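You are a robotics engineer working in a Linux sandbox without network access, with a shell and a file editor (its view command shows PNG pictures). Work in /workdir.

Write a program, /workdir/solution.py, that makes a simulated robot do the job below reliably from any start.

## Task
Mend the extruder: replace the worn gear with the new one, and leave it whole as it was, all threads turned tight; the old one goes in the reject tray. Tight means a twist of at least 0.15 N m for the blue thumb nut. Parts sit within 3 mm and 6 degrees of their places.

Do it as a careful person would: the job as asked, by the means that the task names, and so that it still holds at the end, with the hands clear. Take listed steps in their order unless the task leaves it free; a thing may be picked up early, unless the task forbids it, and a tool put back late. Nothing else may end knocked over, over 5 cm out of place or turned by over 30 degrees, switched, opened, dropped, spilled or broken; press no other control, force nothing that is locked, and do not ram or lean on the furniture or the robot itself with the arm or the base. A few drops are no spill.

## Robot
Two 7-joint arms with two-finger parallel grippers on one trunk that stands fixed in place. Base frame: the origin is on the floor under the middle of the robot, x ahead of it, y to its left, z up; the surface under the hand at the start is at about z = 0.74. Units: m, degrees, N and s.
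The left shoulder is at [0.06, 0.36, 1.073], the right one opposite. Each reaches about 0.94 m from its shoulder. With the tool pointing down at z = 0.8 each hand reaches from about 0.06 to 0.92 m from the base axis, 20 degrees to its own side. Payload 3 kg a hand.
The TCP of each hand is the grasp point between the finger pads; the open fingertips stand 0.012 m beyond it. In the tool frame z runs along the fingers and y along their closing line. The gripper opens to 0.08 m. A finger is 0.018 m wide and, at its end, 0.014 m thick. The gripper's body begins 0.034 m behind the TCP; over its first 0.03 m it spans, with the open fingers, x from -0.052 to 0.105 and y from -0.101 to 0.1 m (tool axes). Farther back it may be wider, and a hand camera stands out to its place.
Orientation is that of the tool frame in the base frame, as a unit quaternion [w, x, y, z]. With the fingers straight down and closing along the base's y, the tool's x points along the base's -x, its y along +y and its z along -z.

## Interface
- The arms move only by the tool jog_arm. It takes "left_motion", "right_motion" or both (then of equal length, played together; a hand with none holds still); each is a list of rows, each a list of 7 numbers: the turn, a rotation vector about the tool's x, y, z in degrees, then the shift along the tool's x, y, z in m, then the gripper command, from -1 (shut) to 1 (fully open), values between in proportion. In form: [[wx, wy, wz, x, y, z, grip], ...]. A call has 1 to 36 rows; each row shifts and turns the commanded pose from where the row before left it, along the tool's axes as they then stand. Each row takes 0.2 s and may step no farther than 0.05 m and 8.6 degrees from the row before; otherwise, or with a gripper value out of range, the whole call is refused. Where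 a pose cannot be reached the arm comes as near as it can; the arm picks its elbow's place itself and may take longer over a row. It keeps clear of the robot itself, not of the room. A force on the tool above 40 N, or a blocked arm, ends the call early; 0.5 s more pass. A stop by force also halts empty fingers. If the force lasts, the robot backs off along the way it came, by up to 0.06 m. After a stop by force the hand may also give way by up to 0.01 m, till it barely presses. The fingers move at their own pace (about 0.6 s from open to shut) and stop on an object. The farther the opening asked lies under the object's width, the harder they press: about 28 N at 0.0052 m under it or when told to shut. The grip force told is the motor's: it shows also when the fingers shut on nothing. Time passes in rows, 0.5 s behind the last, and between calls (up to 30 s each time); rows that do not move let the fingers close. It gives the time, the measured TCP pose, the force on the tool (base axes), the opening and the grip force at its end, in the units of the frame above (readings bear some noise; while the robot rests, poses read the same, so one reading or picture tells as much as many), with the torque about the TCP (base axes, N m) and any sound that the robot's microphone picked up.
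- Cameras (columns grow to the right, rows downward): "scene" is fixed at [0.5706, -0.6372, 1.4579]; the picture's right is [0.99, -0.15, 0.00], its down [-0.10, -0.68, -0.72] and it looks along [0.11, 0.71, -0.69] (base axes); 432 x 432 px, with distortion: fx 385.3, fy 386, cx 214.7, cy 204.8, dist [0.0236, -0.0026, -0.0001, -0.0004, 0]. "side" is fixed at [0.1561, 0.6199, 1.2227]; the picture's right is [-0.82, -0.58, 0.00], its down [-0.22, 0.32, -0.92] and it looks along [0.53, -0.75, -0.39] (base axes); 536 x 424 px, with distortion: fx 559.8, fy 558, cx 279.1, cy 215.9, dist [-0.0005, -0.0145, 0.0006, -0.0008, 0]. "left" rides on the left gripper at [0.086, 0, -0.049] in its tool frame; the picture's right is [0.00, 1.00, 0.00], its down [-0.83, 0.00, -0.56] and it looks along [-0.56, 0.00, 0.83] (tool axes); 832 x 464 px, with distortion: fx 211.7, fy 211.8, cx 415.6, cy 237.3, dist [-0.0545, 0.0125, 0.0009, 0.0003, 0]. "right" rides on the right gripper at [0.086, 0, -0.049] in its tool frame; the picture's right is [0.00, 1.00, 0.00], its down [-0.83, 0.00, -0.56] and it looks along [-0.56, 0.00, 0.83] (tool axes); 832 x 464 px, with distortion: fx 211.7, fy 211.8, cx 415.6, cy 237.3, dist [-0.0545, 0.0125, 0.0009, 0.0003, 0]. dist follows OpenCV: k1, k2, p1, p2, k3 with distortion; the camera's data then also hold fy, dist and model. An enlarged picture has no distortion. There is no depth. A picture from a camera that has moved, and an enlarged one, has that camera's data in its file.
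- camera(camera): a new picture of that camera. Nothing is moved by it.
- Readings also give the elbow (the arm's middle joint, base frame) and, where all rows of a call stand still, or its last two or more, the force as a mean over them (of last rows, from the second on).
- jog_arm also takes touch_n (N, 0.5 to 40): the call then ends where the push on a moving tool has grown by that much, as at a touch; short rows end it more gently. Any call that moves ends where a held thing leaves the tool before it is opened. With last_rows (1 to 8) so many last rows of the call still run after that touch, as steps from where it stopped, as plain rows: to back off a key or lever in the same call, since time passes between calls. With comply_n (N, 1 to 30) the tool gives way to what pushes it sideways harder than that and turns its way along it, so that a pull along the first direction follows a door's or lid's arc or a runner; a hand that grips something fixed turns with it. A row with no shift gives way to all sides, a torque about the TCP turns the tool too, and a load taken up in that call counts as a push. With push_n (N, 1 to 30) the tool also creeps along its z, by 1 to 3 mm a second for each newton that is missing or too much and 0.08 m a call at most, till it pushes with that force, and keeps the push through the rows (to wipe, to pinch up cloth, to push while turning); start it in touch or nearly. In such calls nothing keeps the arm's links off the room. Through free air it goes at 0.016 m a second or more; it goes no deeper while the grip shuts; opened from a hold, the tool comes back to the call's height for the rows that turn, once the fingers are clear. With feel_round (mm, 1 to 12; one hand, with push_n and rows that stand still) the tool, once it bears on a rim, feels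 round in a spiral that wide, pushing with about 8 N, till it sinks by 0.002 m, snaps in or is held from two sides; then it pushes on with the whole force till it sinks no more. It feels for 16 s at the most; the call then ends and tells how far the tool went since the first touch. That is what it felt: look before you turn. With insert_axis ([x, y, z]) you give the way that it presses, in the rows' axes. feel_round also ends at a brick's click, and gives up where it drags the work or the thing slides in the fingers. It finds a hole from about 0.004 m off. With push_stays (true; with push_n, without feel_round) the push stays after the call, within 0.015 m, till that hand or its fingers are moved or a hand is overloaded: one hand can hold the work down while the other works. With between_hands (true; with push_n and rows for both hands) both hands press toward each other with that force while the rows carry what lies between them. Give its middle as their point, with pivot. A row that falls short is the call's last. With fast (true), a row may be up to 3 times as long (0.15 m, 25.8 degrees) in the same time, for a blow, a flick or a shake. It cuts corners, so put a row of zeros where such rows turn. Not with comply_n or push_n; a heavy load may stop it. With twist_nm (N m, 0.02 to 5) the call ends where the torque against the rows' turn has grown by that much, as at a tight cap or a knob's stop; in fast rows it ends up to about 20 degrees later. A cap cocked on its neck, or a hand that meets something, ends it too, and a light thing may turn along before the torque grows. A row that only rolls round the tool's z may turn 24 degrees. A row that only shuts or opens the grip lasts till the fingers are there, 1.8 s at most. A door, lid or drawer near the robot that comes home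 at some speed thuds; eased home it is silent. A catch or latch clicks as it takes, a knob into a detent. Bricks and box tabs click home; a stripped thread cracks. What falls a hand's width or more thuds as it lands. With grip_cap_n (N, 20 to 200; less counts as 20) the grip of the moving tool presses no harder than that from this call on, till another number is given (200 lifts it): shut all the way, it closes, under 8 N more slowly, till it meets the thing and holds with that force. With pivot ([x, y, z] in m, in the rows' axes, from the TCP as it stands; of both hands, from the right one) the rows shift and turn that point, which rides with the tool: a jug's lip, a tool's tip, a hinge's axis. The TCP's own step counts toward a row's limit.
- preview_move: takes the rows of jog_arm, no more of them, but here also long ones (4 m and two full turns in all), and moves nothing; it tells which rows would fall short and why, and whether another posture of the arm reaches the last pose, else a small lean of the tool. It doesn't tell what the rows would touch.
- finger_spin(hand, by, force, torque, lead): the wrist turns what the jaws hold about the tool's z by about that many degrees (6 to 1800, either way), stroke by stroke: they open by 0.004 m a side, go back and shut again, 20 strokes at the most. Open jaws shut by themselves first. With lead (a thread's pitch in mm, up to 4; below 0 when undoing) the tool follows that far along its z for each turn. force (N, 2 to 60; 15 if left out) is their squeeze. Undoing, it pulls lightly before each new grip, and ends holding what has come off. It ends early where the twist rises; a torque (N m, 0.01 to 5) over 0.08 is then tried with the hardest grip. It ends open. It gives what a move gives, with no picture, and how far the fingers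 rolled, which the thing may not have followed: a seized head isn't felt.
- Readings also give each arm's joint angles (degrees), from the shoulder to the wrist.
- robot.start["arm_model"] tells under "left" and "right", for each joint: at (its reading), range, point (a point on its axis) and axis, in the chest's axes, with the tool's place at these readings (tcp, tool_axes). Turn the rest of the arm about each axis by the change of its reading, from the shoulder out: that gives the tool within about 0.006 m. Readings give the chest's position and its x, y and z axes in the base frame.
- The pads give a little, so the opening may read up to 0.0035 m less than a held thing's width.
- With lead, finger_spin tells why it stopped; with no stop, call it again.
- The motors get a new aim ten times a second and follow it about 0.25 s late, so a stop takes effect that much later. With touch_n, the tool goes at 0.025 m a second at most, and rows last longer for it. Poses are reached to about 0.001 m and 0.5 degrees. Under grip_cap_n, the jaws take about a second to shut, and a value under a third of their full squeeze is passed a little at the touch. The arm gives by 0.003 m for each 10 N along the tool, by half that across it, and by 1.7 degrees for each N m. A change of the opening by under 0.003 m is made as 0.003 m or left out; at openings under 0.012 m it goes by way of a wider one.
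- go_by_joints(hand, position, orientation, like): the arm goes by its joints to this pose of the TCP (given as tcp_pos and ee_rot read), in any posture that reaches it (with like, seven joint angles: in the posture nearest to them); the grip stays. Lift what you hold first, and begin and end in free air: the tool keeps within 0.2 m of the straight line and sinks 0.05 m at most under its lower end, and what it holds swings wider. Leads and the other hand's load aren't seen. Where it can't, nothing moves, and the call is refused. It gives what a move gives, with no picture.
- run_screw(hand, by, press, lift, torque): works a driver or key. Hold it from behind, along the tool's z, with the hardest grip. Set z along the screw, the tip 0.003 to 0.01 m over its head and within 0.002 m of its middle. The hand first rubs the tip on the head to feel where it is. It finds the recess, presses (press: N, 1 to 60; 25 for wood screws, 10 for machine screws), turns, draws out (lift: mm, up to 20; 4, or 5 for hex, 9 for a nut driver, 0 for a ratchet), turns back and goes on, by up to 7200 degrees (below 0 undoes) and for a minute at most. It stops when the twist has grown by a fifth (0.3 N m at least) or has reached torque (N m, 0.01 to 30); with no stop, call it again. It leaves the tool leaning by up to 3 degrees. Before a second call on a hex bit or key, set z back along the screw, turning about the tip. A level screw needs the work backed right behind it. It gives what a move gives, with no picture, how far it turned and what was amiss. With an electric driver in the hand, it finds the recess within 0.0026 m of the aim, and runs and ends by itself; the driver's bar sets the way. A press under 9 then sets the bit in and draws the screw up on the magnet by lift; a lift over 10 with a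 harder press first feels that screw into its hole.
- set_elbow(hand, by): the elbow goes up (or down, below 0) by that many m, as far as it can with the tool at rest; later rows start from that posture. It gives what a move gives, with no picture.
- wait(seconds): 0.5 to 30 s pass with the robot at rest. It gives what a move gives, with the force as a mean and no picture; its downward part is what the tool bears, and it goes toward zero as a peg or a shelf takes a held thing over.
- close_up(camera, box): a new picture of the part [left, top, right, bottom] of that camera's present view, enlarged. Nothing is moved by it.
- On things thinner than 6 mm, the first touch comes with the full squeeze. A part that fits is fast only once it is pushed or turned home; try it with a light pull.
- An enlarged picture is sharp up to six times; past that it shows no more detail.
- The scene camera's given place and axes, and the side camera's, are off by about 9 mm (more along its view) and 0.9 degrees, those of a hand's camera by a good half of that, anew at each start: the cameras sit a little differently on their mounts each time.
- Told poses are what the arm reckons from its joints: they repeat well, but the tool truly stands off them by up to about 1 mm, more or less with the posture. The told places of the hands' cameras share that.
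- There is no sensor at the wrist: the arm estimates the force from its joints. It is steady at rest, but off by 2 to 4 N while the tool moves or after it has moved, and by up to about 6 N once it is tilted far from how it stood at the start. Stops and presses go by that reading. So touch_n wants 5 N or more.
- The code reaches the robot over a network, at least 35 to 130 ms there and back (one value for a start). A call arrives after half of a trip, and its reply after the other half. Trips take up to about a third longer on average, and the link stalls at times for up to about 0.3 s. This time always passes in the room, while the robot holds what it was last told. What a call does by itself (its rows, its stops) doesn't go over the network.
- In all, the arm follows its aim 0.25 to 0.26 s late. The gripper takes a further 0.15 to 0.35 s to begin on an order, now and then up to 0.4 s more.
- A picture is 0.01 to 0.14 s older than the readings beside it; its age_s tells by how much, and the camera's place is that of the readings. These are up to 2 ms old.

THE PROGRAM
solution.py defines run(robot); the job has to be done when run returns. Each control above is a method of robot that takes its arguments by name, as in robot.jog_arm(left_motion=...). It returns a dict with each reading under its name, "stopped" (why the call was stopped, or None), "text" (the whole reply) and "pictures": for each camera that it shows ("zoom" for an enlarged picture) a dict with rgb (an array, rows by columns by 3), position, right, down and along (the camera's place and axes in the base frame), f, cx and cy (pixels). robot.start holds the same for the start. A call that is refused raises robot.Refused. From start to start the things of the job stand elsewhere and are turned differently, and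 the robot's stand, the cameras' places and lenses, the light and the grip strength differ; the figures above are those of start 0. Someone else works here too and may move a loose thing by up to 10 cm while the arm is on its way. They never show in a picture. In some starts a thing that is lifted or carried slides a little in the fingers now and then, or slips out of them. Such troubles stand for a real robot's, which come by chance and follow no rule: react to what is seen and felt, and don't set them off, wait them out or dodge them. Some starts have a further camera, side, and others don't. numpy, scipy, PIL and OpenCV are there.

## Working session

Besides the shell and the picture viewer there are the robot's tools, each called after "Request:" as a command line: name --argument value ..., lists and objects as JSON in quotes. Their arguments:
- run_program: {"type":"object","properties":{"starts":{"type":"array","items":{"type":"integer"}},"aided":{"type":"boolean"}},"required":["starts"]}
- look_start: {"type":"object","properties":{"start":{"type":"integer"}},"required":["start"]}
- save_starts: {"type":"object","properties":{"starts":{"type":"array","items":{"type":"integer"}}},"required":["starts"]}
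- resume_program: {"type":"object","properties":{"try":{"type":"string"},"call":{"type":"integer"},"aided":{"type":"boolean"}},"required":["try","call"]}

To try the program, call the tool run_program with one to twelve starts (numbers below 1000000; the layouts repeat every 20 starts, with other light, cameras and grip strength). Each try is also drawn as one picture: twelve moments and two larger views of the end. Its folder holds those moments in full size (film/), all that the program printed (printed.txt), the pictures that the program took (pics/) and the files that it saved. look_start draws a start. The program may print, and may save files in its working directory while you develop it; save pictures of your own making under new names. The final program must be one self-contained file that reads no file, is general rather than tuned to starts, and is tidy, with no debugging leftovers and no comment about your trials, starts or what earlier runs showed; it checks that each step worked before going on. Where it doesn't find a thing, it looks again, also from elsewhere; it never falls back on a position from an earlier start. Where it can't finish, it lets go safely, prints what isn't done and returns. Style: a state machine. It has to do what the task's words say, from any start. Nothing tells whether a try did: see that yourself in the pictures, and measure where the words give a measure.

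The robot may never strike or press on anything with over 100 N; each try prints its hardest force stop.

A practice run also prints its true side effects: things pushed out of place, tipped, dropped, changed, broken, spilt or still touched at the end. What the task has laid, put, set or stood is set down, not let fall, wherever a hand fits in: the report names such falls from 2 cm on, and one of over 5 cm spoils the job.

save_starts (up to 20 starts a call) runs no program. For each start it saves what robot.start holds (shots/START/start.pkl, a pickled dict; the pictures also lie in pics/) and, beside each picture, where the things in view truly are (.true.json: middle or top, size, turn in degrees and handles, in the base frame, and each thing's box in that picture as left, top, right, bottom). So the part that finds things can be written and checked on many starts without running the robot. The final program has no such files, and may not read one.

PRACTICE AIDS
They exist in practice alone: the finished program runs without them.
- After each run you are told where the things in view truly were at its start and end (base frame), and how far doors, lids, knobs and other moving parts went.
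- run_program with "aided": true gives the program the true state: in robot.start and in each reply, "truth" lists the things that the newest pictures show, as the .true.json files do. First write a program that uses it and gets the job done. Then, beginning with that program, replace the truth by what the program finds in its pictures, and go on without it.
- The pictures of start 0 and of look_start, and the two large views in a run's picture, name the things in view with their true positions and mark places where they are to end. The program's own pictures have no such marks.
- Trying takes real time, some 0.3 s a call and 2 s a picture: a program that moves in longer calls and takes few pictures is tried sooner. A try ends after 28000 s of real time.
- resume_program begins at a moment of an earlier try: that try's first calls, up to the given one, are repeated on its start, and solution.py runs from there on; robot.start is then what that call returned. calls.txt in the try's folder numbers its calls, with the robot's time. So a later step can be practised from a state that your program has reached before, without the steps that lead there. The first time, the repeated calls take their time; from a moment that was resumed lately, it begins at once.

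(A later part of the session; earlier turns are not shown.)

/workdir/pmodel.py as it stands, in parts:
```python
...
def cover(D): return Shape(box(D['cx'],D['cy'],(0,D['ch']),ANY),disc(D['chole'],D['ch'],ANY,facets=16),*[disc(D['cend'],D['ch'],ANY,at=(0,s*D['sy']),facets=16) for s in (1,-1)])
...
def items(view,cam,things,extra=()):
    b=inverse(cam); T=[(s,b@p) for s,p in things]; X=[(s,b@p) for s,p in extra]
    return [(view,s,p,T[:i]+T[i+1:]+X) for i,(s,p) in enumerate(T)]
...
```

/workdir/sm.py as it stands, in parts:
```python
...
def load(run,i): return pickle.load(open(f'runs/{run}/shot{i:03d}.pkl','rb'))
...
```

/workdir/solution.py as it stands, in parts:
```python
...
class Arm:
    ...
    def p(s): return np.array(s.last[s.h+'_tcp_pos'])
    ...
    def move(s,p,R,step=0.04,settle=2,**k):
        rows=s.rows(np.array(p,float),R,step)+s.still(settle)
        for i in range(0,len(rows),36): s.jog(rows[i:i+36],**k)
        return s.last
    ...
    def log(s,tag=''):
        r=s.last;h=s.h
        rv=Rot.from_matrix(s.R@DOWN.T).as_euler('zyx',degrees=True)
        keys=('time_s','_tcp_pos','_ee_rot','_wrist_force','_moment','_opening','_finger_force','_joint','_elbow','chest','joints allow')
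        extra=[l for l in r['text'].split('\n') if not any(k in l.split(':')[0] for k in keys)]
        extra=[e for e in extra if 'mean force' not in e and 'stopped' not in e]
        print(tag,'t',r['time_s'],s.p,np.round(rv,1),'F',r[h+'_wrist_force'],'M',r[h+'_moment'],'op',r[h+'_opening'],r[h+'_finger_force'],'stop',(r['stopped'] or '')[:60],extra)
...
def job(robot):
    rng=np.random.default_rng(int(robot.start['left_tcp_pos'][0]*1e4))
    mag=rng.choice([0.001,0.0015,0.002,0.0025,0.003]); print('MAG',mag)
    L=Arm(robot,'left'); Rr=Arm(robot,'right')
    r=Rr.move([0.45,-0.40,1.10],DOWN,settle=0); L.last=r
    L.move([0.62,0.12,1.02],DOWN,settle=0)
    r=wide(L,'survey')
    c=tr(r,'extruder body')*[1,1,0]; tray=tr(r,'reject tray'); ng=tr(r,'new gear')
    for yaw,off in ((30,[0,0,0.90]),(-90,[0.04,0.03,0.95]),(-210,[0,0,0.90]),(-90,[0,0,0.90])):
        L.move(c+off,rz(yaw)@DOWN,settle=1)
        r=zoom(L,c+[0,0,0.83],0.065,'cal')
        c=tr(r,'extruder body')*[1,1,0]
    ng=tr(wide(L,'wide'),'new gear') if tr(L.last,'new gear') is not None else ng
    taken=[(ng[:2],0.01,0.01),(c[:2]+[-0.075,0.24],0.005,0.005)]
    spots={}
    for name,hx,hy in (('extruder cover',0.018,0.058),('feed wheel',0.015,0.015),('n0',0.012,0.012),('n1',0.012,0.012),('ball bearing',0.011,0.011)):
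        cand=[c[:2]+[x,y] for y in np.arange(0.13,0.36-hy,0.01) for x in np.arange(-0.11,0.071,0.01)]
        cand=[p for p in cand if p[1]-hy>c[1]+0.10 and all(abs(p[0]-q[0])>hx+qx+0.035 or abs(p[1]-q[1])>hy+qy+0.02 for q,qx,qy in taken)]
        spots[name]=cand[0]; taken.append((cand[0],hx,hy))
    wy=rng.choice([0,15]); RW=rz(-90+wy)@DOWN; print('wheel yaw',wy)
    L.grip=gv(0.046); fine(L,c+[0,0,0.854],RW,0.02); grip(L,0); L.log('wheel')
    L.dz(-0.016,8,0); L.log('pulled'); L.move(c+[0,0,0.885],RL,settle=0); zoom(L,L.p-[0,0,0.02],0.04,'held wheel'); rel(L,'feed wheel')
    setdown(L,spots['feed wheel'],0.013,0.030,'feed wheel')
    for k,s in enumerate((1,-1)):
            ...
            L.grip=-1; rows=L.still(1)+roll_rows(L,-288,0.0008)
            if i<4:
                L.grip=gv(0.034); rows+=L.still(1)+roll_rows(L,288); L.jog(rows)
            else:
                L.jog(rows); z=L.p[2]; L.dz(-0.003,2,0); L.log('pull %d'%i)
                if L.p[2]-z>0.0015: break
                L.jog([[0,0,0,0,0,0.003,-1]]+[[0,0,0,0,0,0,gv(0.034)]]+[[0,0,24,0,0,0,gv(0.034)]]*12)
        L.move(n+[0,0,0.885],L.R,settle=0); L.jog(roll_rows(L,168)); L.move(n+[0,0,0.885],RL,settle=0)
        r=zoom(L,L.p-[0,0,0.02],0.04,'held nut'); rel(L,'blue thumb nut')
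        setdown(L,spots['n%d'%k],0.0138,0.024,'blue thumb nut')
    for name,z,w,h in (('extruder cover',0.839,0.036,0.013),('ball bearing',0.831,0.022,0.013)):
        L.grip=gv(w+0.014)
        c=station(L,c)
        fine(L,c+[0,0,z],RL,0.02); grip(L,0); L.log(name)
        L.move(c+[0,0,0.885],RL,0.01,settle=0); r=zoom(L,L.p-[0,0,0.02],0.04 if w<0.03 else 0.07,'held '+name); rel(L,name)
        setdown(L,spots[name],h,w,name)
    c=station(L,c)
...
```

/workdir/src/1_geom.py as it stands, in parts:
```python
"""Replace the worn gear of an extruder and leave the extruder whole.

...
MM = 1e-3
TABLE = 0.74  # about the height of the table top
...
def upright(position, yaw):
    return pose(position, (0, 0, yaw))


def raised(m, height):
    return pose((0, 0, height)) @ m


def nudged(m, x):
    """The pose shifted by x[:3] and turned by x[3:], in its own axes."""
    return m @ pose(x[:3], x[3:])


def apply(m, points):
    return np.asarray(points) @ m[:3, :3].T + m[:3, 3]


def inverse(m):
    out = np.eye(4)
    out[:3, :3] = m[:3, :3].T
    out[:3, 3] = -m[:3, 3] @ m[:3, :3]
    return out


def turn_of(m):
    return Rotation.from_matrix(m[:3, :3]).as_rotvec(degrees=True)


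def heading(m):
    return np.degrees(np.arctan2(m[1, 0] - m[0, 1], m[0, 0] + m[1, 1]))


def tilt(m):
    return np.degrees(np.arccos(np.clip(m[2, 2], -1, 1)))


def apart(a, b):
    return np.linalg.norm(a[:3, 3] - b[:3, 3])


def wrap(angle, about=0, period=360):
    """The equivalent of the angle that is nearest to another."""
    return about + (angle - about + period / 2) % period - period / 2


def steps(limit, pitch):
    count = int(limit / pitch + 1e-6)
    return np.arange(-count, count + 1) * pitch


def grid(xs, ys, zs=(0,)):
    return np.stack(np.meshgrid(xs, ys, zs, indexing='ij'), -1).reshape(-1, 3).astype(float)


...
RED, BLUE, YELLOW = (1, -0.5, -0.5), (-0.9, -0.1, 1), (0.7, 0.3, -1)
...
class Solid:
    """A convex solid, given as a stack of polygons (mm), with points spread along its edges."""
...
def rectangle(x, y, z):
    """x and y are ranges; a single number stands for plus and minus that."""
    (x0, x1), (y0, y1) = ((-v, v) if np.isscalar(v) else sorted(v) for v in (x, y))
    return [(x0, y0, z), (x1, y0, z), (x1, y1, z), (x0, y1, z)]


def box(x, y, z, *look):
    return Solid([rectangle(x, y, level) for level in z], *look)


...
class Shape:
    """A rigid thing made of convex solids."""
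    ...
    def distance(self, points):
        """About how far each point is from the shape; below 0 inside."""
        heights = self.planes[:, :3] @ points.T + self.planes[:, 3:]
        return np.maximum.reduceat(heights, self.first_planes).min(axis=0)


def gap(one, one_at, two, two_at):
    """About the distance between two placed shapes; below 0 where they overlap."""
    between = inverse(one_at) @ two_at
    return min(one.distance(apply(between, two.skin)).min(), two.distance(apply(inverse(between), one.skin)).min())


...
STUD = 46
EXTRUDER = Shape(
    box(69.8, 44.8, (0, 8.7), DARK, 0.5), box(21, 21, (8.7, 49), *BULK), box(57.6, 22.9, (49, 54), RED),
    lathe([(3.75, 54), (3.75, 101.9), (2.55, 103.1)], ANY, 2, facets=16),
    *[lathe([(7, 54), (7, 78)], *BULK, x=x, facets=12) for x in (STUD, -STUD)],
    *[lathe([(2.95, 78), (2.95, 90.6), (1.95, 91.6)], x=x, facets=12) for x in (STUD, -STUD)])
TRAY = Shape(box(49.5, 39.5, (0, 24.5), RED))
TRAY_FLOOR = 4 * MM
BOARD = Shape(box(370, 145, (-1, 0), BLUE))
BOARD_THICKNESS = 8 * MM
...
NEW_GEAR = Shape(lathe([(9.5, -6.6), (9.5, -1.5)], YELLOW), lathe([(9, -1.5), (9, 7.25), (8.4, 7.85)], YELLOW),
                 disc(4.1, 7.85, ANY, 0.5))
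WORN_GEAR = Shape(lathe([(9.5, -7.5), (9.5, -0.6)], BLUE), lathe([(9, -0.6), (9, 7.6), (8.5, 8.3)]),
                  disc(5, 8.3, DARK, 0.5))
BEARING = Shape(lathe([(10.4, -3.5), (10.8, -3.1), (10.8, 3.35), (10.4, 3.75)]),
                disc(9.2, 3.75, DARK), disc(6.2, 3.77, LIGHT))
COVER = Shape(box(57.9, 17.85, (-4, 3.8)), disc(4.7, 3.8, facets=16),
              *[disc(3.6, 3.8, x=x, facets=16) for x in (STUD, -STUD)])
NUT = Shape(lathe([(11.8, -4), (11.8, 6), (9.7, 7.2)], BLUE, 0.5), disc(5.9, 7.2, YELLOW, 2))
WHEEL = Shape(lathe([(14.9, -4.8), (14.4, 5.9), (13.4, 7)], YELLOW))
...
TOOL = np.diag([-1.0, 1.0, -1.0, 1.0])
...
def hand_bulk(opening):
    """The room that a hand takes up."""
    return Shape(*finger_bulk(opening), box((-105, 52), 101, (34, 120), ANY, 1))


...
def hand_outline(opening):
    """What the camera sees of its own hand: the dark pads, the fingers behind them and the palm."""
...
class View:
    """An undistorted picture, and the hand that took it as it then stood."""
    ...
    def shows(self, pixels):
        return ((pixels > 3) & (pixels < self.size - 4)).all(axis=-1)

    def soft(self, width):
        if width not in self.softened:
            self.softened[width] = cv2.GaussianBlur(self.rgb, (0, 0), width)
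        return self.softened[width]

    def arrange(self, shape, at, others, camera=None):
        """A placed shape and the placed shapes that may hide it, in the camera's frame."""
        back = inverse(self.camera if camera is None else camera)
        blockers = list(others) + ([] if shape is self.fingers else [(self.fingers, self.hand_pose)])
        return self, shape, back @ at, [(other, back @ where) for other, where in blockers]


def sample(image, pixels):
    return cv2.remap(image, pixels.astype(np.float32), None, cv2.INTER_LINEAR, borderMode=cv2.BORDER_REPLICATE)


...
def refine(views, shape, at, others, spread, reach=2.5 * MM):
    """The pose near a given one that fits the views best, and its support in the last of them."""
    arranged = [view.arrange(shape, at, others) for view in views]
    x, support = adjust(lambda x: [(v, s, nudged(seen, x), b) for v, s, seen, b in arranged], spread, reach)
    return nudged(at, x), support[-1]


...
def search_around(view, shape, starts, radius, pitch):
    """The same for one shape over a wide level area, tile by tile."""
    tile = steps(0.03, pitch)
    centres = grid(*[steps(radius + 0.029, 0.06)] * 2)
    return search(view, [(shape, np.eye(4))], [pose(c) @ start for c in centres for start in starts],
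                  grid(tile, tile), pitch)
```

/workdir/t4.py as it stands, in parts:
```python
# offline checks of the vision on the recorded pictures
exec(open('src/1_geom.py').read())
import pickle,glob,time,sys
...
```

View /workdir/my/a.png

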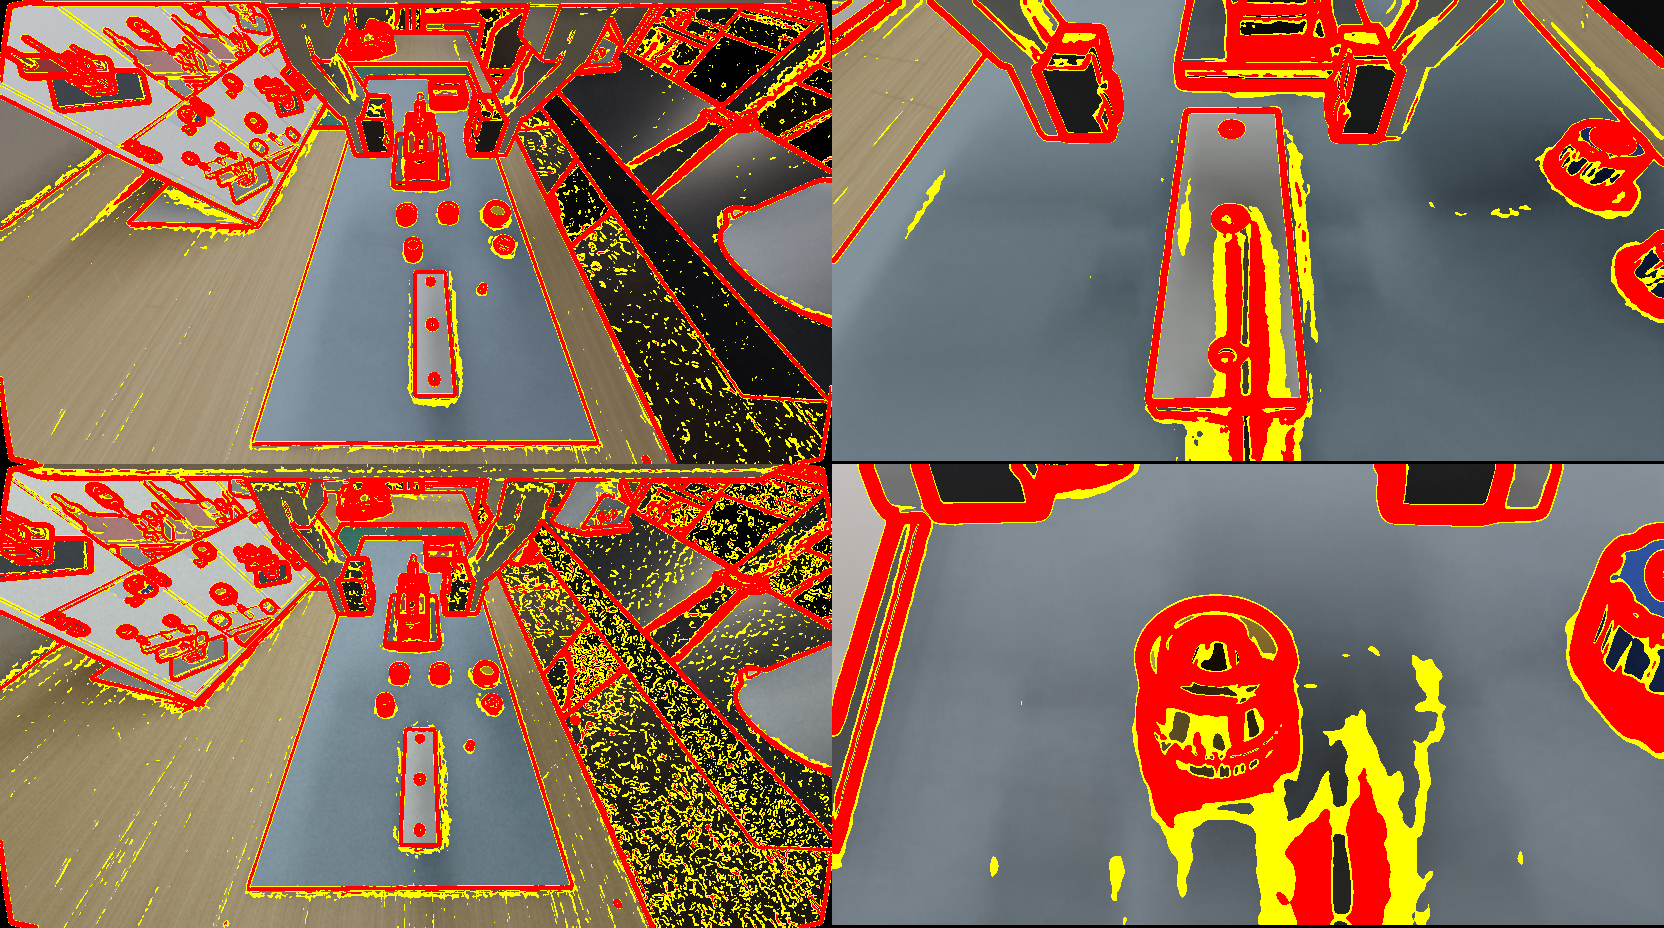

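```bash
cd /workdir; python3 - <<'E'
s=open('src/1_geom.py').read()
s=s.replace("TRAY = Shape(box(49.5, 39.5, (0, 24.5), RED))","TRAY = Shape(Solid([rectangle(47.5, 38.3, 1.3), rectangle(49.6, 39.9, 24.3)], RED))")
open('src/1_geom.py','w').write(s)
E
cat > src/2_hand.py <<'E'


# ---------------------------------------------------------------- hands

class Mishap(Exception):
    """A step went wrong in a way that another attempt may mend."""


class GiveUp(Exception):
    """The job can't be finished."""


def split(m):
    """A hand's pose as its yaw and its lean, a rotation vector in the axes that the yaw leaves."""
    yaw = heading(m)
    return yaw, turn_of(pose(turn=(0, 0, -yaw)) @ m)


class Hand:
    """One arm with its gripper and camera."""

    TRAVEL, CARRY, CAREFUL, CREEP = 0.04, 0.025, 0.005, 0.002  # m for each row of 0.2 s
    WIDE_OPEN = 0.08

    def __init__(self, robot, side, yaws, home_yaw):
        self.robot, self.side, self.yaws, self.home_yaw = robot, side, yaws, home_yaw
        self.reading = robot.start
        self.asked = self.WIDE_OPEN
        self.load = None
        self.calibrated = False
        picture = robot.start['pictures'][side]
        camera = np.eye(4)
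        camera[:3] = np.column_stack([picture[key] for key in ('right', 'down', 'along', 'position')])
        camera[:3, :3] = Rotation.from_matrix(camera[:3, :3]).as_matrix()
        self.mount = inverse(self.pose) @ camera
        self.lens = np.array([[picture['f'], 0, picture['cx']], [0, picture['f'], picture['cy']], [0, 0, 1]])
        self.distortion = np.array(picture.get('dist', [0] * 5), float)
        self.picture_size = np.array(np.shape(picture['rgb'])[1::-1])

    def read(self, name):
        return np.array(self.reading[f'{self.side}_{name}'], float)

    @property
    def pose(self):
        m = pose(self.read('tcp_pos'))
        m[:3, :3] = Rotation.from_quat(np.roll(self.read('ee_rot'), -1)).as_matrix()
        return m @ TOOL

    @property
    def position(self):
        return self.read('tcp_pos')

    @property
    def opening(self):
        return float(self.read('opening'))

    @property
    def push(self):
        """The upward force on the hand."""
        return self.read('wrist_force')[2]

    def unwound(self, yaw):
        return wrap(yaw, np.mean(self.yaws))

    def can_turn_to(self, yaw):
        return self.yaws[0] <= self.unwound(yaw) <= self.yaws[1]

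    def heard(self, sound):
        return any('heard' in line and sound in line for line in self.reading['text'].splitlines())

    def row(self, step=np.eye(4)):
        """The row for a step in the hand's own axes."""
        step = TOOL @ step @ TOOL
        return [float(v) for v in (*turn_of(step), *step[:3, 3], 2 * self.asked / self.WIDE_OPEN - 1)]

    def play(self, rows, **options):
        """Run rows. Tells whether a stop that the options ask for ended them."""
        for first in range(0, len(rows), 36):
            try:
                self.reading = self.robot.jog_arm(**{f'{self.side}_motion': rows[first:first + 36]}, **options)
            except self.robot.Refused as refusal:
                raise Mishap(f'a move was refused: {refusal}')
            stopped = self.reading['stopped']
            if self.load and ('left the tool' in (stopped or '') or self.opening < 0.25 * self.load.width):
                part, self.load = self.load, None
                part.lose()
                raise Mishap(f'the {part.name} slipped from the fingers')
            if stopped and not options:
                raise Mishap(f'the {self.side} hand was {stopped}')
            if stopped:
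                return True
        return False

    def path(self, target, pace):
        start = self.pose
        (yaw0, lean0), (yaw1, lean1) = split(start), split(target)
        a = np.array([*start[:3, 3], self.unwound(yaw0), *lean0])
        b = np.array([*target[:3, 3], self.unwound(yaw1), *lean1])
        count = int(max(apart(start, target) / pace, np.linalg.norm((b - a)[3:]) / 7.5)) + 1
        poses = [upright(v[:3], v[3]) @ pose(turn=v[4:]) for v in np.linspace(a, b, count + 1)]
        return [self.row(inverse(here) @ there) for here, there in zip(poses, poses[1:])]

    def go(self, target, pace=None):
        """Go straight to a pose through free air."""
        self.play(self.path(target, pace or (self.CARRY if self.load else self.TRAVEL)) + [self.row()])

    def reach(self, target, tolerance=0.3 * MM):
        """Take out what is left of the error after a move."""
        for _ in range(3):
            if apart(self.pose, target) < tolerance and np.linalg.norm(turn_of(inverse(self.pose) @ target)) < 0.3:
                return
            self.go(target, self.CAREFUL)
        if apart(self.pose, target) > 2 * MM:
            raise Mishap(f'the {self.side} hand does not get to its aim')

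    def feel(self, target, force=8, pace=CAREFUL):
        """Go slowly to a pose. Tells whether a touch ended the move before."""
        return self.play(self.path(target, pace), touch_n=force)

    def approach(self, target):
        """Go slowly to a pose that should be free."""
        if self.feel(target, 10):
            raise Mishap(f'the {self.side} hand met something on its way')

    def shift(self, height, pace=CREEP):
        """Move the hand's aim up or down, whatever it bears on."""
        count = int(np.ceil(abs(height) / pace))
        self.play([self.row(pose(self.pose[2, :3] * height / count))] * count)

    def grip(self, opening):
        self.asked = min(opening, self.WIDE_OPEN)
        self.play([self.row()])

    def roll(self, angle, shift=(0, 0, 0), about=(0, 0, 0), pace=24):
        """Rows that turn the hand about its z through a point of its own, and shift it (base axes) on the way."""
        count = int(np.ceil(abs(angle) / pace - 1e-6))
        turn = pose(about) @ upright((0, 0, 0), angle / count) @ pose(-np.asarray(about, float))
        return turn, np.asarray(shift, float) / count, count

    def look(self, points=None, margin=0.01):
        """A picture of the whole view, or one enlarged to take in the points (base frame) and a margin."""
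        low, high = np.zeros(2), self.picture_size
        if points is not None:
            seen = apply(inverse(self.pose @ self.mount), points)
            seen[:, 2] = np.maximum(seen[:, 2], 0.4 * np.linalg.norm(seen, axis=1))
            pixels = cv2.projectPoints(seen, np.zeros(3), np.zeros(3), self.lens, self.distortion)[0][:, 0]
            border = margin * self.lens[0, 0] / seen[:, 2].mean()
            low, high = np.clip([pixels.min(0) - border, pixels.max(0) + border], 0, self.picture_size)
            half = np.maximum((high - low) / 2, self.picture_size / 12)
            middle = np.clip((low + high) / 2, half, self.picture_size - half)
            low, high = middle - half, middle + half
        reply = self.robot.close_up(camera=self.side, box=[int(round(v)) for v in (*low, *high)])
        return View(reply['pictures']['zoom'], self)
E
python3 - <<'E'
s=open('/workdir/src/2_hand.py').read()
a=s.index("    def roll(self"); b=s.index("    def look(self")
s=s[:a]+'''    def rolling(self, start, angle, shift=(0, 0, 0), about=(0, 0, 0), pace=24):
        """Rows that turn the hand from a pose about its z through a point of its own and shift it (base axes)."""
        count = int(np.ceil(abs(angle) / pace - 1e-6))
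        poses = [pose(share * np.asarray(shift)) @ start @ upright(about, share * angle) @ pose(-np.asarray(about))
                 for share in np.linspace(0, 1, count + 1)]
        return [[0.0, 0.0, -angle / count] + self.row(inverse(here) @ there)[3:] for here, there in zip(poses, poses[1:])]

'''+s[b:]
open('/workdir/src/2_hand.py','w').write(s)
E
cat > src/3_bench.py <<'E'


# ---------------------------------------------------------------- what is known about the bench

class Thing:
    """A shape at a pose, which may ride on another thing or on a hand."""

    def __init__(self, name, shape):
        self.name, self.shape = name, shape
        self.carrier, self.local, self.known = None, np.eye(4), False

    @property
    def pose(self):
        return self.local if self.carrier is None else self.carrier.pose @ self.local

    def put(self, at, carrier=None):
        self.carrier, self.local, self.known = carrier, at if carrier is None else inverse(carrier.pose) @ at, True

    def lose(self):
        self.put(self.pose)
        self.known = False

    def corners(self):
        return apply(self.pose, self.shape.corners)


class Part(Thing):
    """A part of the extruder. Lengths are in mm: its width in the fingers and its height, how far over its middle
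    the TCP holds it, the middle's place on the extruder, and the height of the top of the pin that it goes on.
    """

    def __init__(self, name, shape, width, height, hold, seat, pin_top, fixing=None, yaw=0, period=30):
        super().__init__(name, shape)
        self.width, self.height, self.hold, self.pin_top = width * MM, height * MM, hold * MM, pin_top * MM
        self.seat = upright(np.array(seat) * MM, yaw)
        self.fixing = fixing
        self.period = period  # turns by this angle leave its outline as it is
        self.round = period < 180
        self.clear_opening = self.width + 0.014
        self.entry = self.pin_top + self.height / 2 - self.seat[2, 3]  # height over the seat where it meets the pin


class Bench:
    """The things on the board, where they were last seen, and where the board was seen to be bare."""

    CELL = 2 * MM

    def __init__(self):
        self.extruder, self.tray, self.board = Thing('extruder', EXTRUDER), Thing('tray', TRAY), Thing('board', BOARD)
        self.worn_gear = Part('worn gear', WORN_GEAR, 18, 16, 12.5, (0, 0, 62), 103)
        self.new_gear = Part('new gear', NEW_GEAR, 18, 16, 12.5, (0, 0, 62), 103)
        self.bearing = Part('bearing', BEARING, 22, 7, 9.5, (0, 0, 73.5), 103)
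        self.cover = Part('cover', COVER, 36, 8, 9, (0, 0, 82), 103, period=180)
        self.nuts = [Part('thumb nut', NUT, 24, 14, 7.5, (x, 0, 93), 91.6, 'thread') for x in (-STUD, STUD)]
        self.wheel = Part('feed wheel', WHEEL, 30, 14, 6, (0, 0, 100), 103, 'push fit', yaw=15)
        self.fitted = [self.worn_gear, self.bearing, self.cover, *self.nuts, self.wheel]
        for part in self.fitted:
            part.put(part.seat, self.extruder)
        self.parts = self.fitted + [self.new_gear]
        self.cells = grid(steps(0.37, self.CELL), steps(0.145, self.CELL)).reshape(371, 145, 3)
        self.bare = np.zeros(self.cells.shape[:2], bool)
        self.cluttered = self.bare.copy()

    @property
    def level(self):
        """The height of the board's top."""
        return self.extruder.pose[2, 3] if self.extruder.known else TABLE + BOARD_THICKNESS

    def placed(self, *skipped):
        """The shapes and poses of the things on the board, but for some."""
        return [(t.shape, t.pose) for t in (self.extruder, self.tray, *self.parts) if t.known and t not in skipped]

    def assembly(self):
        return [self.extruder] + [part for part in self.parts if part.known and part.carrier is self.extruder]

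    def assembly_members(self):
        """The shapes that show of the extruder, with their poses in its frame."""
        parts = self.assembly()[1:]
        if self.cover in parts:
            parts = [part for part in parts if part.seat[2, 3] >= self.cover.seat[2, 3]]
        return [(EXTRUDER, np.eye(4))] + [(part.shape, part.local) for part in parts]

    def note_clutter(self, view):
        """Note where a view shows bare board, and where it shows sharp edges that belong to no known thing."""
        back = inverse(view.camera)
        seen = apply(back @ self.board.pose, self.cells)
        pixels, per_mm = view.pixels(seen), MM * view.f / (view.camera[2, 3] - self.level)
        covered = np.zeros(view.rgb.shape[:2], np.uint8)
        for shape, at in self.placed() + [(view.fingers, view.hand_pose)]:
            for solid in shape.solids:
                corners = apply(back @ at, solid.corners)
                corners = view.pixels(corners[corners[:, 2] > 0.002]).astype(np.int32)
                if len(corners) > 2:
                    cv2.fillConvexPoly(covered, cv2.convexHull(corners), 255)
        sharp = abs(np.log((view.soft(1.0) + 20) / (view.soft(2.5) + 20))).mean(axis=2) > 0.04
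        sharp = cv2.morphologyEx(sharp.astype(np.uint8) * 255, cv2.MORPH_OPEN, np.ones((2, 2), np.uint8))
        covered, sharp = (sample(cv2.dilate(mask, np.ones((2 * int(by * per_mm) + 3,) * 2, np.uint8)), pixels) > 0
                          for mask, by in ((covered, 4), (sharp, 1)))
        fresh = view.shows(pixels) & ~covered & (seen[..., 2] > 0.02) & (np.linalg.norm(seen, axis=-1) < 0.36)
        self.bare[fresh], self.cluttered[fresh] = ~sharp[fresh], sharp[fresh]

    def under_fingers(self, hand_pose, opening, margin):
        """The board's cells that lie under the open fingers."""
        x, y, _ = np.moveaxis(apply(inverse(upright(hand_pose[:3, 3], heading(hand_pose))) @ self.board.pose, self.cells), -1, 0)
        return (abs(x) < 0.009 + margin) & (abs(abs(y) - opening / 2 - 0.007) < 0.007 + margin)

    def under(self, part, at, margin):
        """The board's cells that lie under a part."""
        x, y, _ = np.moveaxis(apply(inverse(at) @ self.board.pose, self.cells), -1, 0)
        length, width, _ = part.shape.corners.max(axis=0)
        return np.hypot(x, y) < length + margin if part.round else (abs(x) < length + margin) & (abs(y) < width + margin)

    def clearance(self, hand_pose, opening, *skipped):
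        """How near the hand comes to a known thing on its way down to a pose."""
        bulk = hand_bulk(round(opening, 3))
        near = [(shape, at) for shape, at in self.placed(*skipped) if apart(at, hand_pose) < 0.25]
        return min([1] + [gap(bulk, raised(hand_pose, lift), *item) for item in near for lift in (0, 0.02, 0.04)])

    def overhang(self, hand_pose):
        """How far the hand juts out over the board's far edge, behind which other things stand."""
        across = self.board.pose[:3, 1] * np.sign(self.board.pose[0, 1])
        corners = apply(hand_pose, hand_bulk(0.08).corners) - self.board.pose[:3, 3]
        return max(0.0, (corners @ across).max() - BOARD.corners[:, 1].max())

    def fits_at(self, part, at, margin):
        """Whether the part and the fingers round it have bare board at this pose."""
        hold = raised(at, part.hold)
        room = self.under(part, at, margin) | self.under_fingers(hold, part.clear_opening, margin)
        return self.bare[room].all() and self.clearance(hold, part.clear_opening, part) > margin

    def parking_place(self, part, hand):
        """The bare place nearest to the extruder, on the hand's side, that leaves room to take up every part."""
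        taken = ~self.bare
        for other in self.parts:
            if other.known and other.carrier is None and other is not part:
                taken |= self.under(other, other.pose, 0.008)
                taken |= self.under_fingers(other.pose, other.clear_opening, 0.002)
        if part is not self.cover and self.cover.carrier is self.extruder:
            reserved = self.place_among(taken, self.cover, hand, farthest=True)
            if reserved is not None:
                taken |= self.under(self.cover, reserved, 0.008)
                taken |= self.under_fingers(reserved, self.cover.clear_opening, 0.002)
        place = self.place_among(taken, part, hand)
        return place if place is not None else self.place_among(~self.bare, part, hand)

    def place_among(self, taken, part, hand, farthest=False):
        yaw = wrap(heading(self.board.pose), hand.home_yaw, 180) + heading(part.seat)
        middle = upright(self.board.pose[:3, 3], yaw)
        print_ = self.under(part, middle, 0.007) | self.under_fingers(middle, part.clear_opening, 0.006)
        crowded = cv2.filter2D(np.pad(taken, 40, constant_values=True).astype(np.float32), -1,
                               print_[145:226, 32:113].astype(np.float32))[40:-40, 40:-40] > 0.5
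        spots = apply(self.board.pose, self.cells[::3, ::3][~crowded[::3, ::3]])
        offsets = spots - self.extruder.pose[:3, 3]
        order = np.argsort(abs(offsets[:, 1]) + 0.1 * abs(offsets[:, 0]))
        for i in order[::-1] if farthest else order:
            at = upright((*spots[i, :2], self.level + part.height / 2), yaw)
            hold = raised(at, part.hold)
            if (offsets[i, 1] * hand.home_yaw < 0 and abs(offsets[i, 1]) > 0.1 and self.overhang(hold) < 0.02
                    and self.clearance(hold, part.clear_opening, part) > 0.01):
                return at
        return None
E
cat > src/4_job.py <<'E'


# ---------------------------------------------------------------- the job

class State(Enum):
    SURVEY = auto()    # find the extruder, the board, the tray and the new gear
    NEXT = auto()      # choose the next move and the hand for it
    TAKE_OFF = auto()  # take a part off the extruder
    PICK_UP = auto()   # take up a loose part
    SEARCH = auto()    # look for a part that is not where it was
    PARK = auto()      # set the held part down on the board
    REJECT = auto()    # set the held part down in the tray
    FIT = auto()       # put the held part on its pin and make it fast
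    RECOVER = auto()   # get clear after a mishap
    INSPECT = auto()   # look the finished work over
    LEAVE = auto()     # let go and take the hands away
    END = auto()


# Heights of the TCP over the board.
CARRYING, VIEWING, OVERVIEW, RESTING = 0.14, 0.155, 0.21, 0.35
HOVER = 0.045  # the hand stops this far over a grip to look

LEAD = 1 * MM / 360  # of the studs' thread, for each degree
STROKE = 240
STROKE_YAWS = (-190, 50)
TIGHT = 0.15
ATTEMPTS = 8
GOOD = 0.6  # the support from which an outline counts as seen


class Job:
    def __init__(self, robot):
        self.robot = robot
        self.bench = bench = Bench()
        self.left = Hand(robot, 'left', (-200, 70), -90)
        self.right = Hand(robot, 'right', (-170, 100), 90)
        self.hand = self.left
        over_gear = bench.fitted[1:]
        self.moves = [(part, State.PARK) for part in reversed(over_gear)] + [(bench.worn_gear, State.REJECT)]
        self.moves += [(part, State.FIT) for part in [bench.new_gear] + over_gear]
        self.attempts = 0
        self.problem = None

    @property
    def part(self):
        return self.moves[0][0]

    @property
    def goal(self):
        return self.moves[0][1]

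    def run(self):
        handlers = {state: getattr(self, state.name.lower()) for state in State if state is not State.END}
        state = State.SURVEY
        while state is not State.END:
            try:
                state = handlers[state]()
            except Mishap as mishap:
                print(f'{state.name}: {mishap}')
                self.problem, self.attempts = mishap, self.attempts + 1
                state = State.RECOVER if self.attempts < ATTEMPTS else State.LEAVE
            except GiveUp as reason:
                self.problem, state = reason, State.LEAVE

    # ------------------------------------------------------------ states

    def survey(self):
        bench, hand = self.bench, self.left
        self.rest(self.right)
        for x, y in ((0.54, 0.05), (0.44, 0.05), (0.54, 0.25), (0.54, -0.1)):
            self.travel(upright((x, y, bench.level + RESTING), 0))
            view = hand.look()
            if self.recognise_extruder(view):
                break
        else:
            raise GiveUp('the extruder was not found')
        self.find_board(view)
        self.find_tray(view, bench.board.pose, 0.36)
        views = [self.look_down_on(bench.extruder.pose[:3, 3] + [x, y, 0]) for x, y in ((0, 0.18), (0, 0.28))]
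        for view in views:
            if not bench.new_gear.known:
                self.spot(view, bench.new_gear)
        for view in views:
            bench.note_clutter(view)
        return State.NEXT

    def next(self):
        if not self.moves:
            return State.INSPECT
        hand = self.right if self.goal is State.REJECT else self.left
        if hand is not self.hand:
            self.rest(self.hand)
            self.hand = hand
        if not hand.calibrated and not self.calibrate():
            raise Mishap(f'the {hand.side} camera does not show the extruder')
        if not self.part.known:
            return State.SEARCH
        return State.TAKE_OFF if self.part.carrier is self.bench.extruder else State.PICK_UP

    def take_off(self):
        part, hand = self.part, self.hand
        self.travel(self.station(), part.clear_opening)
        self.find_extruder()
        if not self.see_on_pin(part):
            part.lose()
            raise Mishap(f'the {part.name} is not on the extruder')
        hold = raised(self.aligned(part.pose, part), part.hold)
        self.travel(self.above(hold))
        self.close_on(part, hold)
        if part.fixing == 'thread':
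            self.unscrew(part)
        elif part.fixing == 'push fit':
            self.pull_off(part)
        self.take(part)
        self.lift()
        return self.goal

    def pick_up(self):
        part, hand, bench = self.part, self.hand, self.bench
        for _ in range(3):
            hold = self.plan_grip(part)
            hover = raised(hold, HOVER)
            if apart(hand.pose, hover) > 0.015 or abs(wrap(heading(hand.pose) - heading(hover))) > 10:
                self.travel(self.above(hover), part.clear_opening)
                hand.approach(hover)
            if not self.see_loose(part):
                part.lose()
                raise Mishap(f'the {part.name} is not where it was')
            hold = self.plan_grip(part)
            if apart(hand.pose, raised(hold, HOVER)) < 0.015 and abs(wrap(heading(hand.pose) - heading(hold))) < 10:
                break
        else:
            raise Mishap(f'the {part.name} does not stay put')
        self.close_on(part, hold)
        self.take(part)
        self.lift()
        return self.goal

    def search(self):
        part, bench = self.part, self.bench
        last = part.pose[:3, 3] if part.pose[2, 3] else bench.extruder.pose[:3, 3] + [0, 0.2, 0]
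        self.travel(self.station(), Hand.WIDE_OPEN)
        self.find_extruder()
        if self.see_on_pin(part):
            return State.NEXT
        places = sorted(apply(bench.board.pose, grid(steps(0.3, 0.15), [0])), key=lambda p: np.linalg.norm(p - last))
        for turn in (0, 90, -90):
            for place in [last] + places:
                if self.spot(self.look_down_on(place, turn), part):
                    return State.NEXT
        raise GiveUp(f'the {part.name} was not found')

    def park(self):
        part, hand, bench = self.hand.load, self.hand, self.bench
        self.check_grip(part)
        for _ in range(5):
            place = bench.parking_place(part, hand)
            if place is None:
                raise GiveUp(f'there is no bare place for the {part.name}')
            hold = place @ inverse(part.local)
            if part.round:
                self.travel(self.above(hold))
                hand.approach(raised(hold, HOVER))
            else:
                self.travel(pose((-0.085, 0, 0)) @ self.above(hold))
            bench.note_clutter(hand.look(apply(place, part.shape.corners), 0.045))
            if bench.fits_at(part, place, 0.003):
                break
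        else:
            raise Mishap(f'the places for the {part.name} are taken')
        if not part.round:
            self.travel(self.above(hold))
        self.set_down(part, place)
        return self.finish_move() if self.goal is State.PARK else State.NEXT

    def reject(self):
        part, hand, bench = self.part, self.hand, self.bench
        self.check_grip(part)
        last = bench.tray.pose if bench.tray.known else pose((0, -0.2, 0)) @ bench.extruder.pose
        for offset in ((0, 0), (0, -0.08), (-0.08, 0), (0, 0.1)):
            self.travel(upright(last[:3, 3] + [*offset, OVERVIEW], hand.home_yaw))
            if self.find_tray(hand.look(), last, 0.15):
                break
        else:
            raise GiveUp('the tray was not found')
        place = self.place_in_tray(part)
        self.travel(self.above(place @ inverse(part.local)))
        hand.approach(raised(place @ inverse(part.local), HOVER + 0.015))
        if not self.find_tray(hand.look(), bench.tray.pose, 0) or apart(self.place_in_tray(part), place) > 0.01:
            raise Mishap('the tray is not where it was')
        self.set_down(part, place)
        return self.finish_move()

    def fit(self):
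        part, hand, bench = self.part, self.hand, self.bench
        over_pin = self.above(self.hold_on_pin(part, 0))
        self.travel(over_pin if part.round else pose((-0.06, 0, 0)) @ over_pin)
        self.find_extruder()
        self.check_grip(part)
        if tilt(part.local) > (3 if part.fixing == 'thread' else 6) or np.hypot(*part.local[:2, 3]) > 3 * MM \
                or not -4 * MM < part.local[2, 3] + part.hold < 1.2 * MM:
            print(f'FIT: the {part.name} sits badly in the fingers and is taken up anew')
            self.attempts += 1
            return State.PARK if self.attempts < ATTEMPTS else State.LEAVE
        self.travel(self.above(self.hold_on_pin(part, 0)))
        start = self.hold_on_pin(part, part.entry + 3 * MM)
        hand.approach(start)
        hand.reach(start)
        if part.fixing == 'thread':
            self.screw_on(part)
        else:
            self.slide_on(part)
        if part.fixing == 'push fit':
            self.press_home(part)
        self.let_go(part, bench.extruder)
        self.travel(self.station())
        self.find_extruder()
        if not self.see_on_pin(part) or not self.is_seated(part):
            raise Mishap(f'the {part.name} is not in its place')
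        return self.finish_move()

    def recover(self):
        hand = self.hand
        if hand.load:
            self.lift()
            return self.goal if self.attempts % 2 else State.PARK
        hand.grip(max(hand.asked, hand.opening + 0.012))
        self.rise(self.bench.level + VIEWING)
        self.robot.wait(seconds=1)
        return State.NEXT if self.bench.board.known else State.SURVEY

    def inspect(self):
        bench = self.bench
        self.travel(self.station(), Hand.WIDE_OPEN)
        self.find_extruder()
        for part in (bench.cover, *bench.nuts, bench.wheel):
            if not self.see_on_pin(part) or not self.is_seated(part):
                raise GiveUp(f'the {part.name} is not in its place')
        self.problem = None
        return State.LEAVE

    def leave(self):
        for hand in (self.hand, self.left, self.right):
            self.hand = hand
            try:
                if hand.load:
                    self.put_away(hand.load)
                hand.grip(max(hand.asked, hand.opening + 0.012))
                self.rest(hand)
            except Mishap as mishap:
                print(f'LEAVE: {mishap}')
        if self.problem is None:
            print('Done: the new gear is in, the extruder is whole and the worn gear is in the reject tray.')
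        else:
            left = ', '.join(f'{goal.name.lower()} the {part.name}' for part, goal in self.moves)
            print(f'Not done: {self.problem}. Still to do: {left or "mend that"}.')
        return State.END

    def finish_move(self):
        self.moves.pop(0)
        self.attempts = 0
        return State.NEXT

    # ------------------------------------------------------------ getting about

    def above(self, at):
        """The same pose at the height for carrying."""
        return raised(at, self.bench.level + CARRYING - at[2, 3])

    def station(self, turn=0):
        """The pose over the shaft from which the hand sees the whole extruder."""
        at = self.bench.extruder.pose
        return upright(at[:3, 3] + [0, 0, VIEWING], wrap(heading(at), self.hand.home_yaw, 180) + turn)

    def aligned(self, at, part):
        """The upright pose that the part's outline shares with this one and that is nearest to its usual one."""
        usual = heading(self.station()) + heading(part.seat)
        return upright(at[:3, 3], wrap(heading(at), usual, part.period))

    def hold_on_pin(self, part, height):
        """The hand's pose that puts the held part this far over its seat."""
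        seat = self.aligned(self.bench.extruder.pose @ part.seat, part)
        local = part.local if part.fixing != 'thread' else pose(part.local[:3, 3])
        return raised(seat, height) @ inverse(local)

    def rise(self, height):
        hand = self.hand
        if hand.position[2] < height - 3 * MM:
            hand.go(raised(hand.pose, height - hand.position[2]), 0.012)

    def travel(self, target, opening=None):
        """Go to a high pose without passing under it or under the height for carrying."""
        hand = self.hand
        self.rise(min(target[2, 3], self.bench.level + CARRYING))
        if opening:
            hand.asked = opening
        hand.go(target)
        if apart(hand.pose, target) > 0.01:
            hand.reach(target, 3 * MM)

    def rest(self, hand):
        working, self.hand = self.hand, hand
        height = self.bench.level + RESTING
        self.rise(height - 0.1)
        self.travel(upright((0.45, -0.4 * np.sign(hand.home_yaw), height), heading(hand.pose)))
        self.hand = working

    def look_down_on(self, point, turn=0):
        """A wide picture from over a point, or from as near to that as the board's far edge allows."""
        at = upright((*point[:2], self.bench.level + OVERVIEW), self.hand.home_yaw)
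        at = at @ upright((0, 0, 0), turn * np.sign(-self.hand.home_yaw)) @ pose((0.02, 0, 0))
        self.travel(pose((-self.bench.overhang(at), 0, 0)) @ at, Hand.WIDE_OPEN)
        return self.hand.look(apply(pose((*point[:2], self.bench.level)), grid([-0.11, 0.11], [-0.11, 0.11])), 0)

    # ------------------------------------------------------------ seeing

    def recognise_extruder(self, view):
        """Look for the wheel, then for the rest of the extruder under it, and confirm that from close by."""
        bench = self.bench
        ahead = pose((*(view.hand_pose[:2, 3] + [0.08, 0]), bench.level + bench.wheel.seat[2, 3]))
        near = steps(6 * MM, 3 * MM)
        guesses = [search(view, bench.assembly_members(),
                          [upright((*wheel[:2, 3], bench.level), yaw) for yaw in range(-180, 0, 10)],
                          grid(near, near), 4 * MM)[0]
                   for _, wheel in search_around(view, WHEEL, [ahead], 0.3, 3 * MM)[:5]]
        score, guess = max(guesses, key=lambda item: item[0])
        if score < 0.5:
            return False
        bench.extruder.put(guess)
        bench.extruder.known = self.calibrate()
        return bench.extruder.known

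    def calibrate(self):
        """Find the camera's true place on the hand from the fingers and from the extruder seen from three sides."""
        hand, bench = self.hand, self.bench
        members = bench.assembly_members()
        self.travel(self.station(), Hand.WIDE_OPEN)
        own = hand.look(apply(hand.pose, hand_outline(0.08).points), 0.02)
        around = steps(16 * MM, 2 * MM)
        _, fingers = search(own, [(own.fingers, np.eye(4))], [own.hand_pose], grid(around, around, around), 2 * MM)[0]
        hand.mount = inverse(fingers) @ own.camera
        views = [hand.look(bench.extruder.corners(), 0.025)]
        starts = [bench.extruder.pose @ upright((0, 0, z), yaw) for z in steps(0.015, 0.005) for yaw in steps(9, 3)]
        around = steps(0.021, 3 * MM)
        bench.extruder.put(search(views[0], members, starts, grid(around, around), 3 * MM)[0][1])

        def layout(x):
            mount, at = nudged(hand.mount, x[:6]), nudged(bench.extruder.pose, x[6:])
            placed = [(shape, at @ local) for shape, local in members]
            return [own.arrange(own.fingers, own.hand_pose, [], own.hand_pose @ mount)] + [
                view.arrange(*item, [p for p in placed if p is not item], view.hand_pose @ mount)
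                for view in views for item in placed]

        for turn in (0, -90, 90) if hand is self.left else (0, -60, -120):
            if turn:
                self.travel(self.station(turn))
                views.append(hand.look(bench.extruder.corners()))
            x, supports = adjust(layout, [4 * MM] * 3 + [0.7] * 3 + [4 * MM] * 3 + [0, 0, 3], 3.5 * MM)
            hand.mount = nudged(hand.mount, x[:6])
            bench.extruder.put(nudged(bench.extruder.pose, x[6:]))
        hand.calibrated = min(supports[0], np.mean(supports[1:])) > GOOD
        return hand.calibrated

    def find_board(self, view):
        bench = self.bench
        around = steps(0.1, 4 * MM)
        starts = [bench.extruder.pose @ upright((0, 0, 0), yaw) for yaw in steps(9, 1.5)]
        _, guess = search(view, [(BOARD, np.eye(4))], starts, grid(around, around), 4 * MM)[0]
        bench.board.put(refine([view], BOARD, guess, bench.placed(), [5 * MM, 5 * MM, 0, 0, 0, 2], 6 * MM)[0])

    def find_tray(self, view, near, radius):
        bench = self.bench
        starts = [upright((*near[:2, 3], bench.level), yaw) for yaw in range(0, 180, 12)]
        others = bench.placed(bench.tray, *[part for part in bench.parts if self.is_in_tray(part)])
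        guesses = [at for _, at in search_around(view, TRAY, starts, radius, 5 * MM)
                   if EXTRUDER.distance(apply(inverse(bench.extruder.pose), at[None, :3, 3]))[0] > 0.03]
        fits = [refine([view], TRAY, at, others, [5 * MM, 5 * MM, 0, 0, 0, 10], 6 * MM) for at in guesses[:4]]
        at, support = max(fits, key=lambda item: item[1], default=(None, 0))
        if support > 0.45:
            bench.tray.put(at)
        return support > 0.45

    def find_extruder(self):
        """Bring the extruder's pose up to date: it stands loose on the board."""
        hand, bench = self.hand, self.bench
        extruder, others = bench.extruder, bench.placed(*bench.assembly())
        for shift, turn in ((0.005, 4), (0.03, 24), (0.12, 24)):
            view = hand.look(extruder.corners(), shift)
            pitch = min(shift / 4, 4 * MM)
            starts = [extruder.pose @ upright((0, 0, 0), yaw) for yaw in steps(turn, 2 if turn < 10 else 4)]
            around = steps(shift, pitch)
            _, guess = search(view, bench.assembly_members(), starts, grid(around, around), pitch, others)[0]
            on_it = [(part.shape, guess @ part.local) for part in bench.assembly()[1:]]
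            at, support = refine([view], EXTRUDER, guess, others + on_it, [2 * MM, 2 * MM, 0.3 * MM, 0, 0, 2])
            if support > GOOD:
                extruder.put(at)
                return
        raise Mishap('the extruder is not where it was')

    def see_on_pin(self, part):
        """Whether the part is on its pin, at whatever height; if so, note where."""
        bench = self.bench
        seat = bench.extruder.pose @ part.seat
        others = bench.placed(part)
        view = self.hand.look(np.concatenate([apply(raised(seat, z), part.shape.corners) for z in (0, part.entry)]), 0.005)
        heights = np.arange(-1 * MM, part.entry + 1 * MM, 1 * MM)
        guesses = search(view, [(part.shape, np.eye(4))], [raised(seat, z) for z in heights], np.zeros((1, 3)), 1.5 * MM, others)
        spread = [0.4 * MM, 0.4 * MM, 2 * MM, 1, 1, 0 if part.round else 1]
        at, support = max((refine([view], part.shape, guess, others, spread, 1.5 * MM) for guess in (seat, guesses[0][1])),
                          key=lambda item: item[1])
        if support > GOOD:
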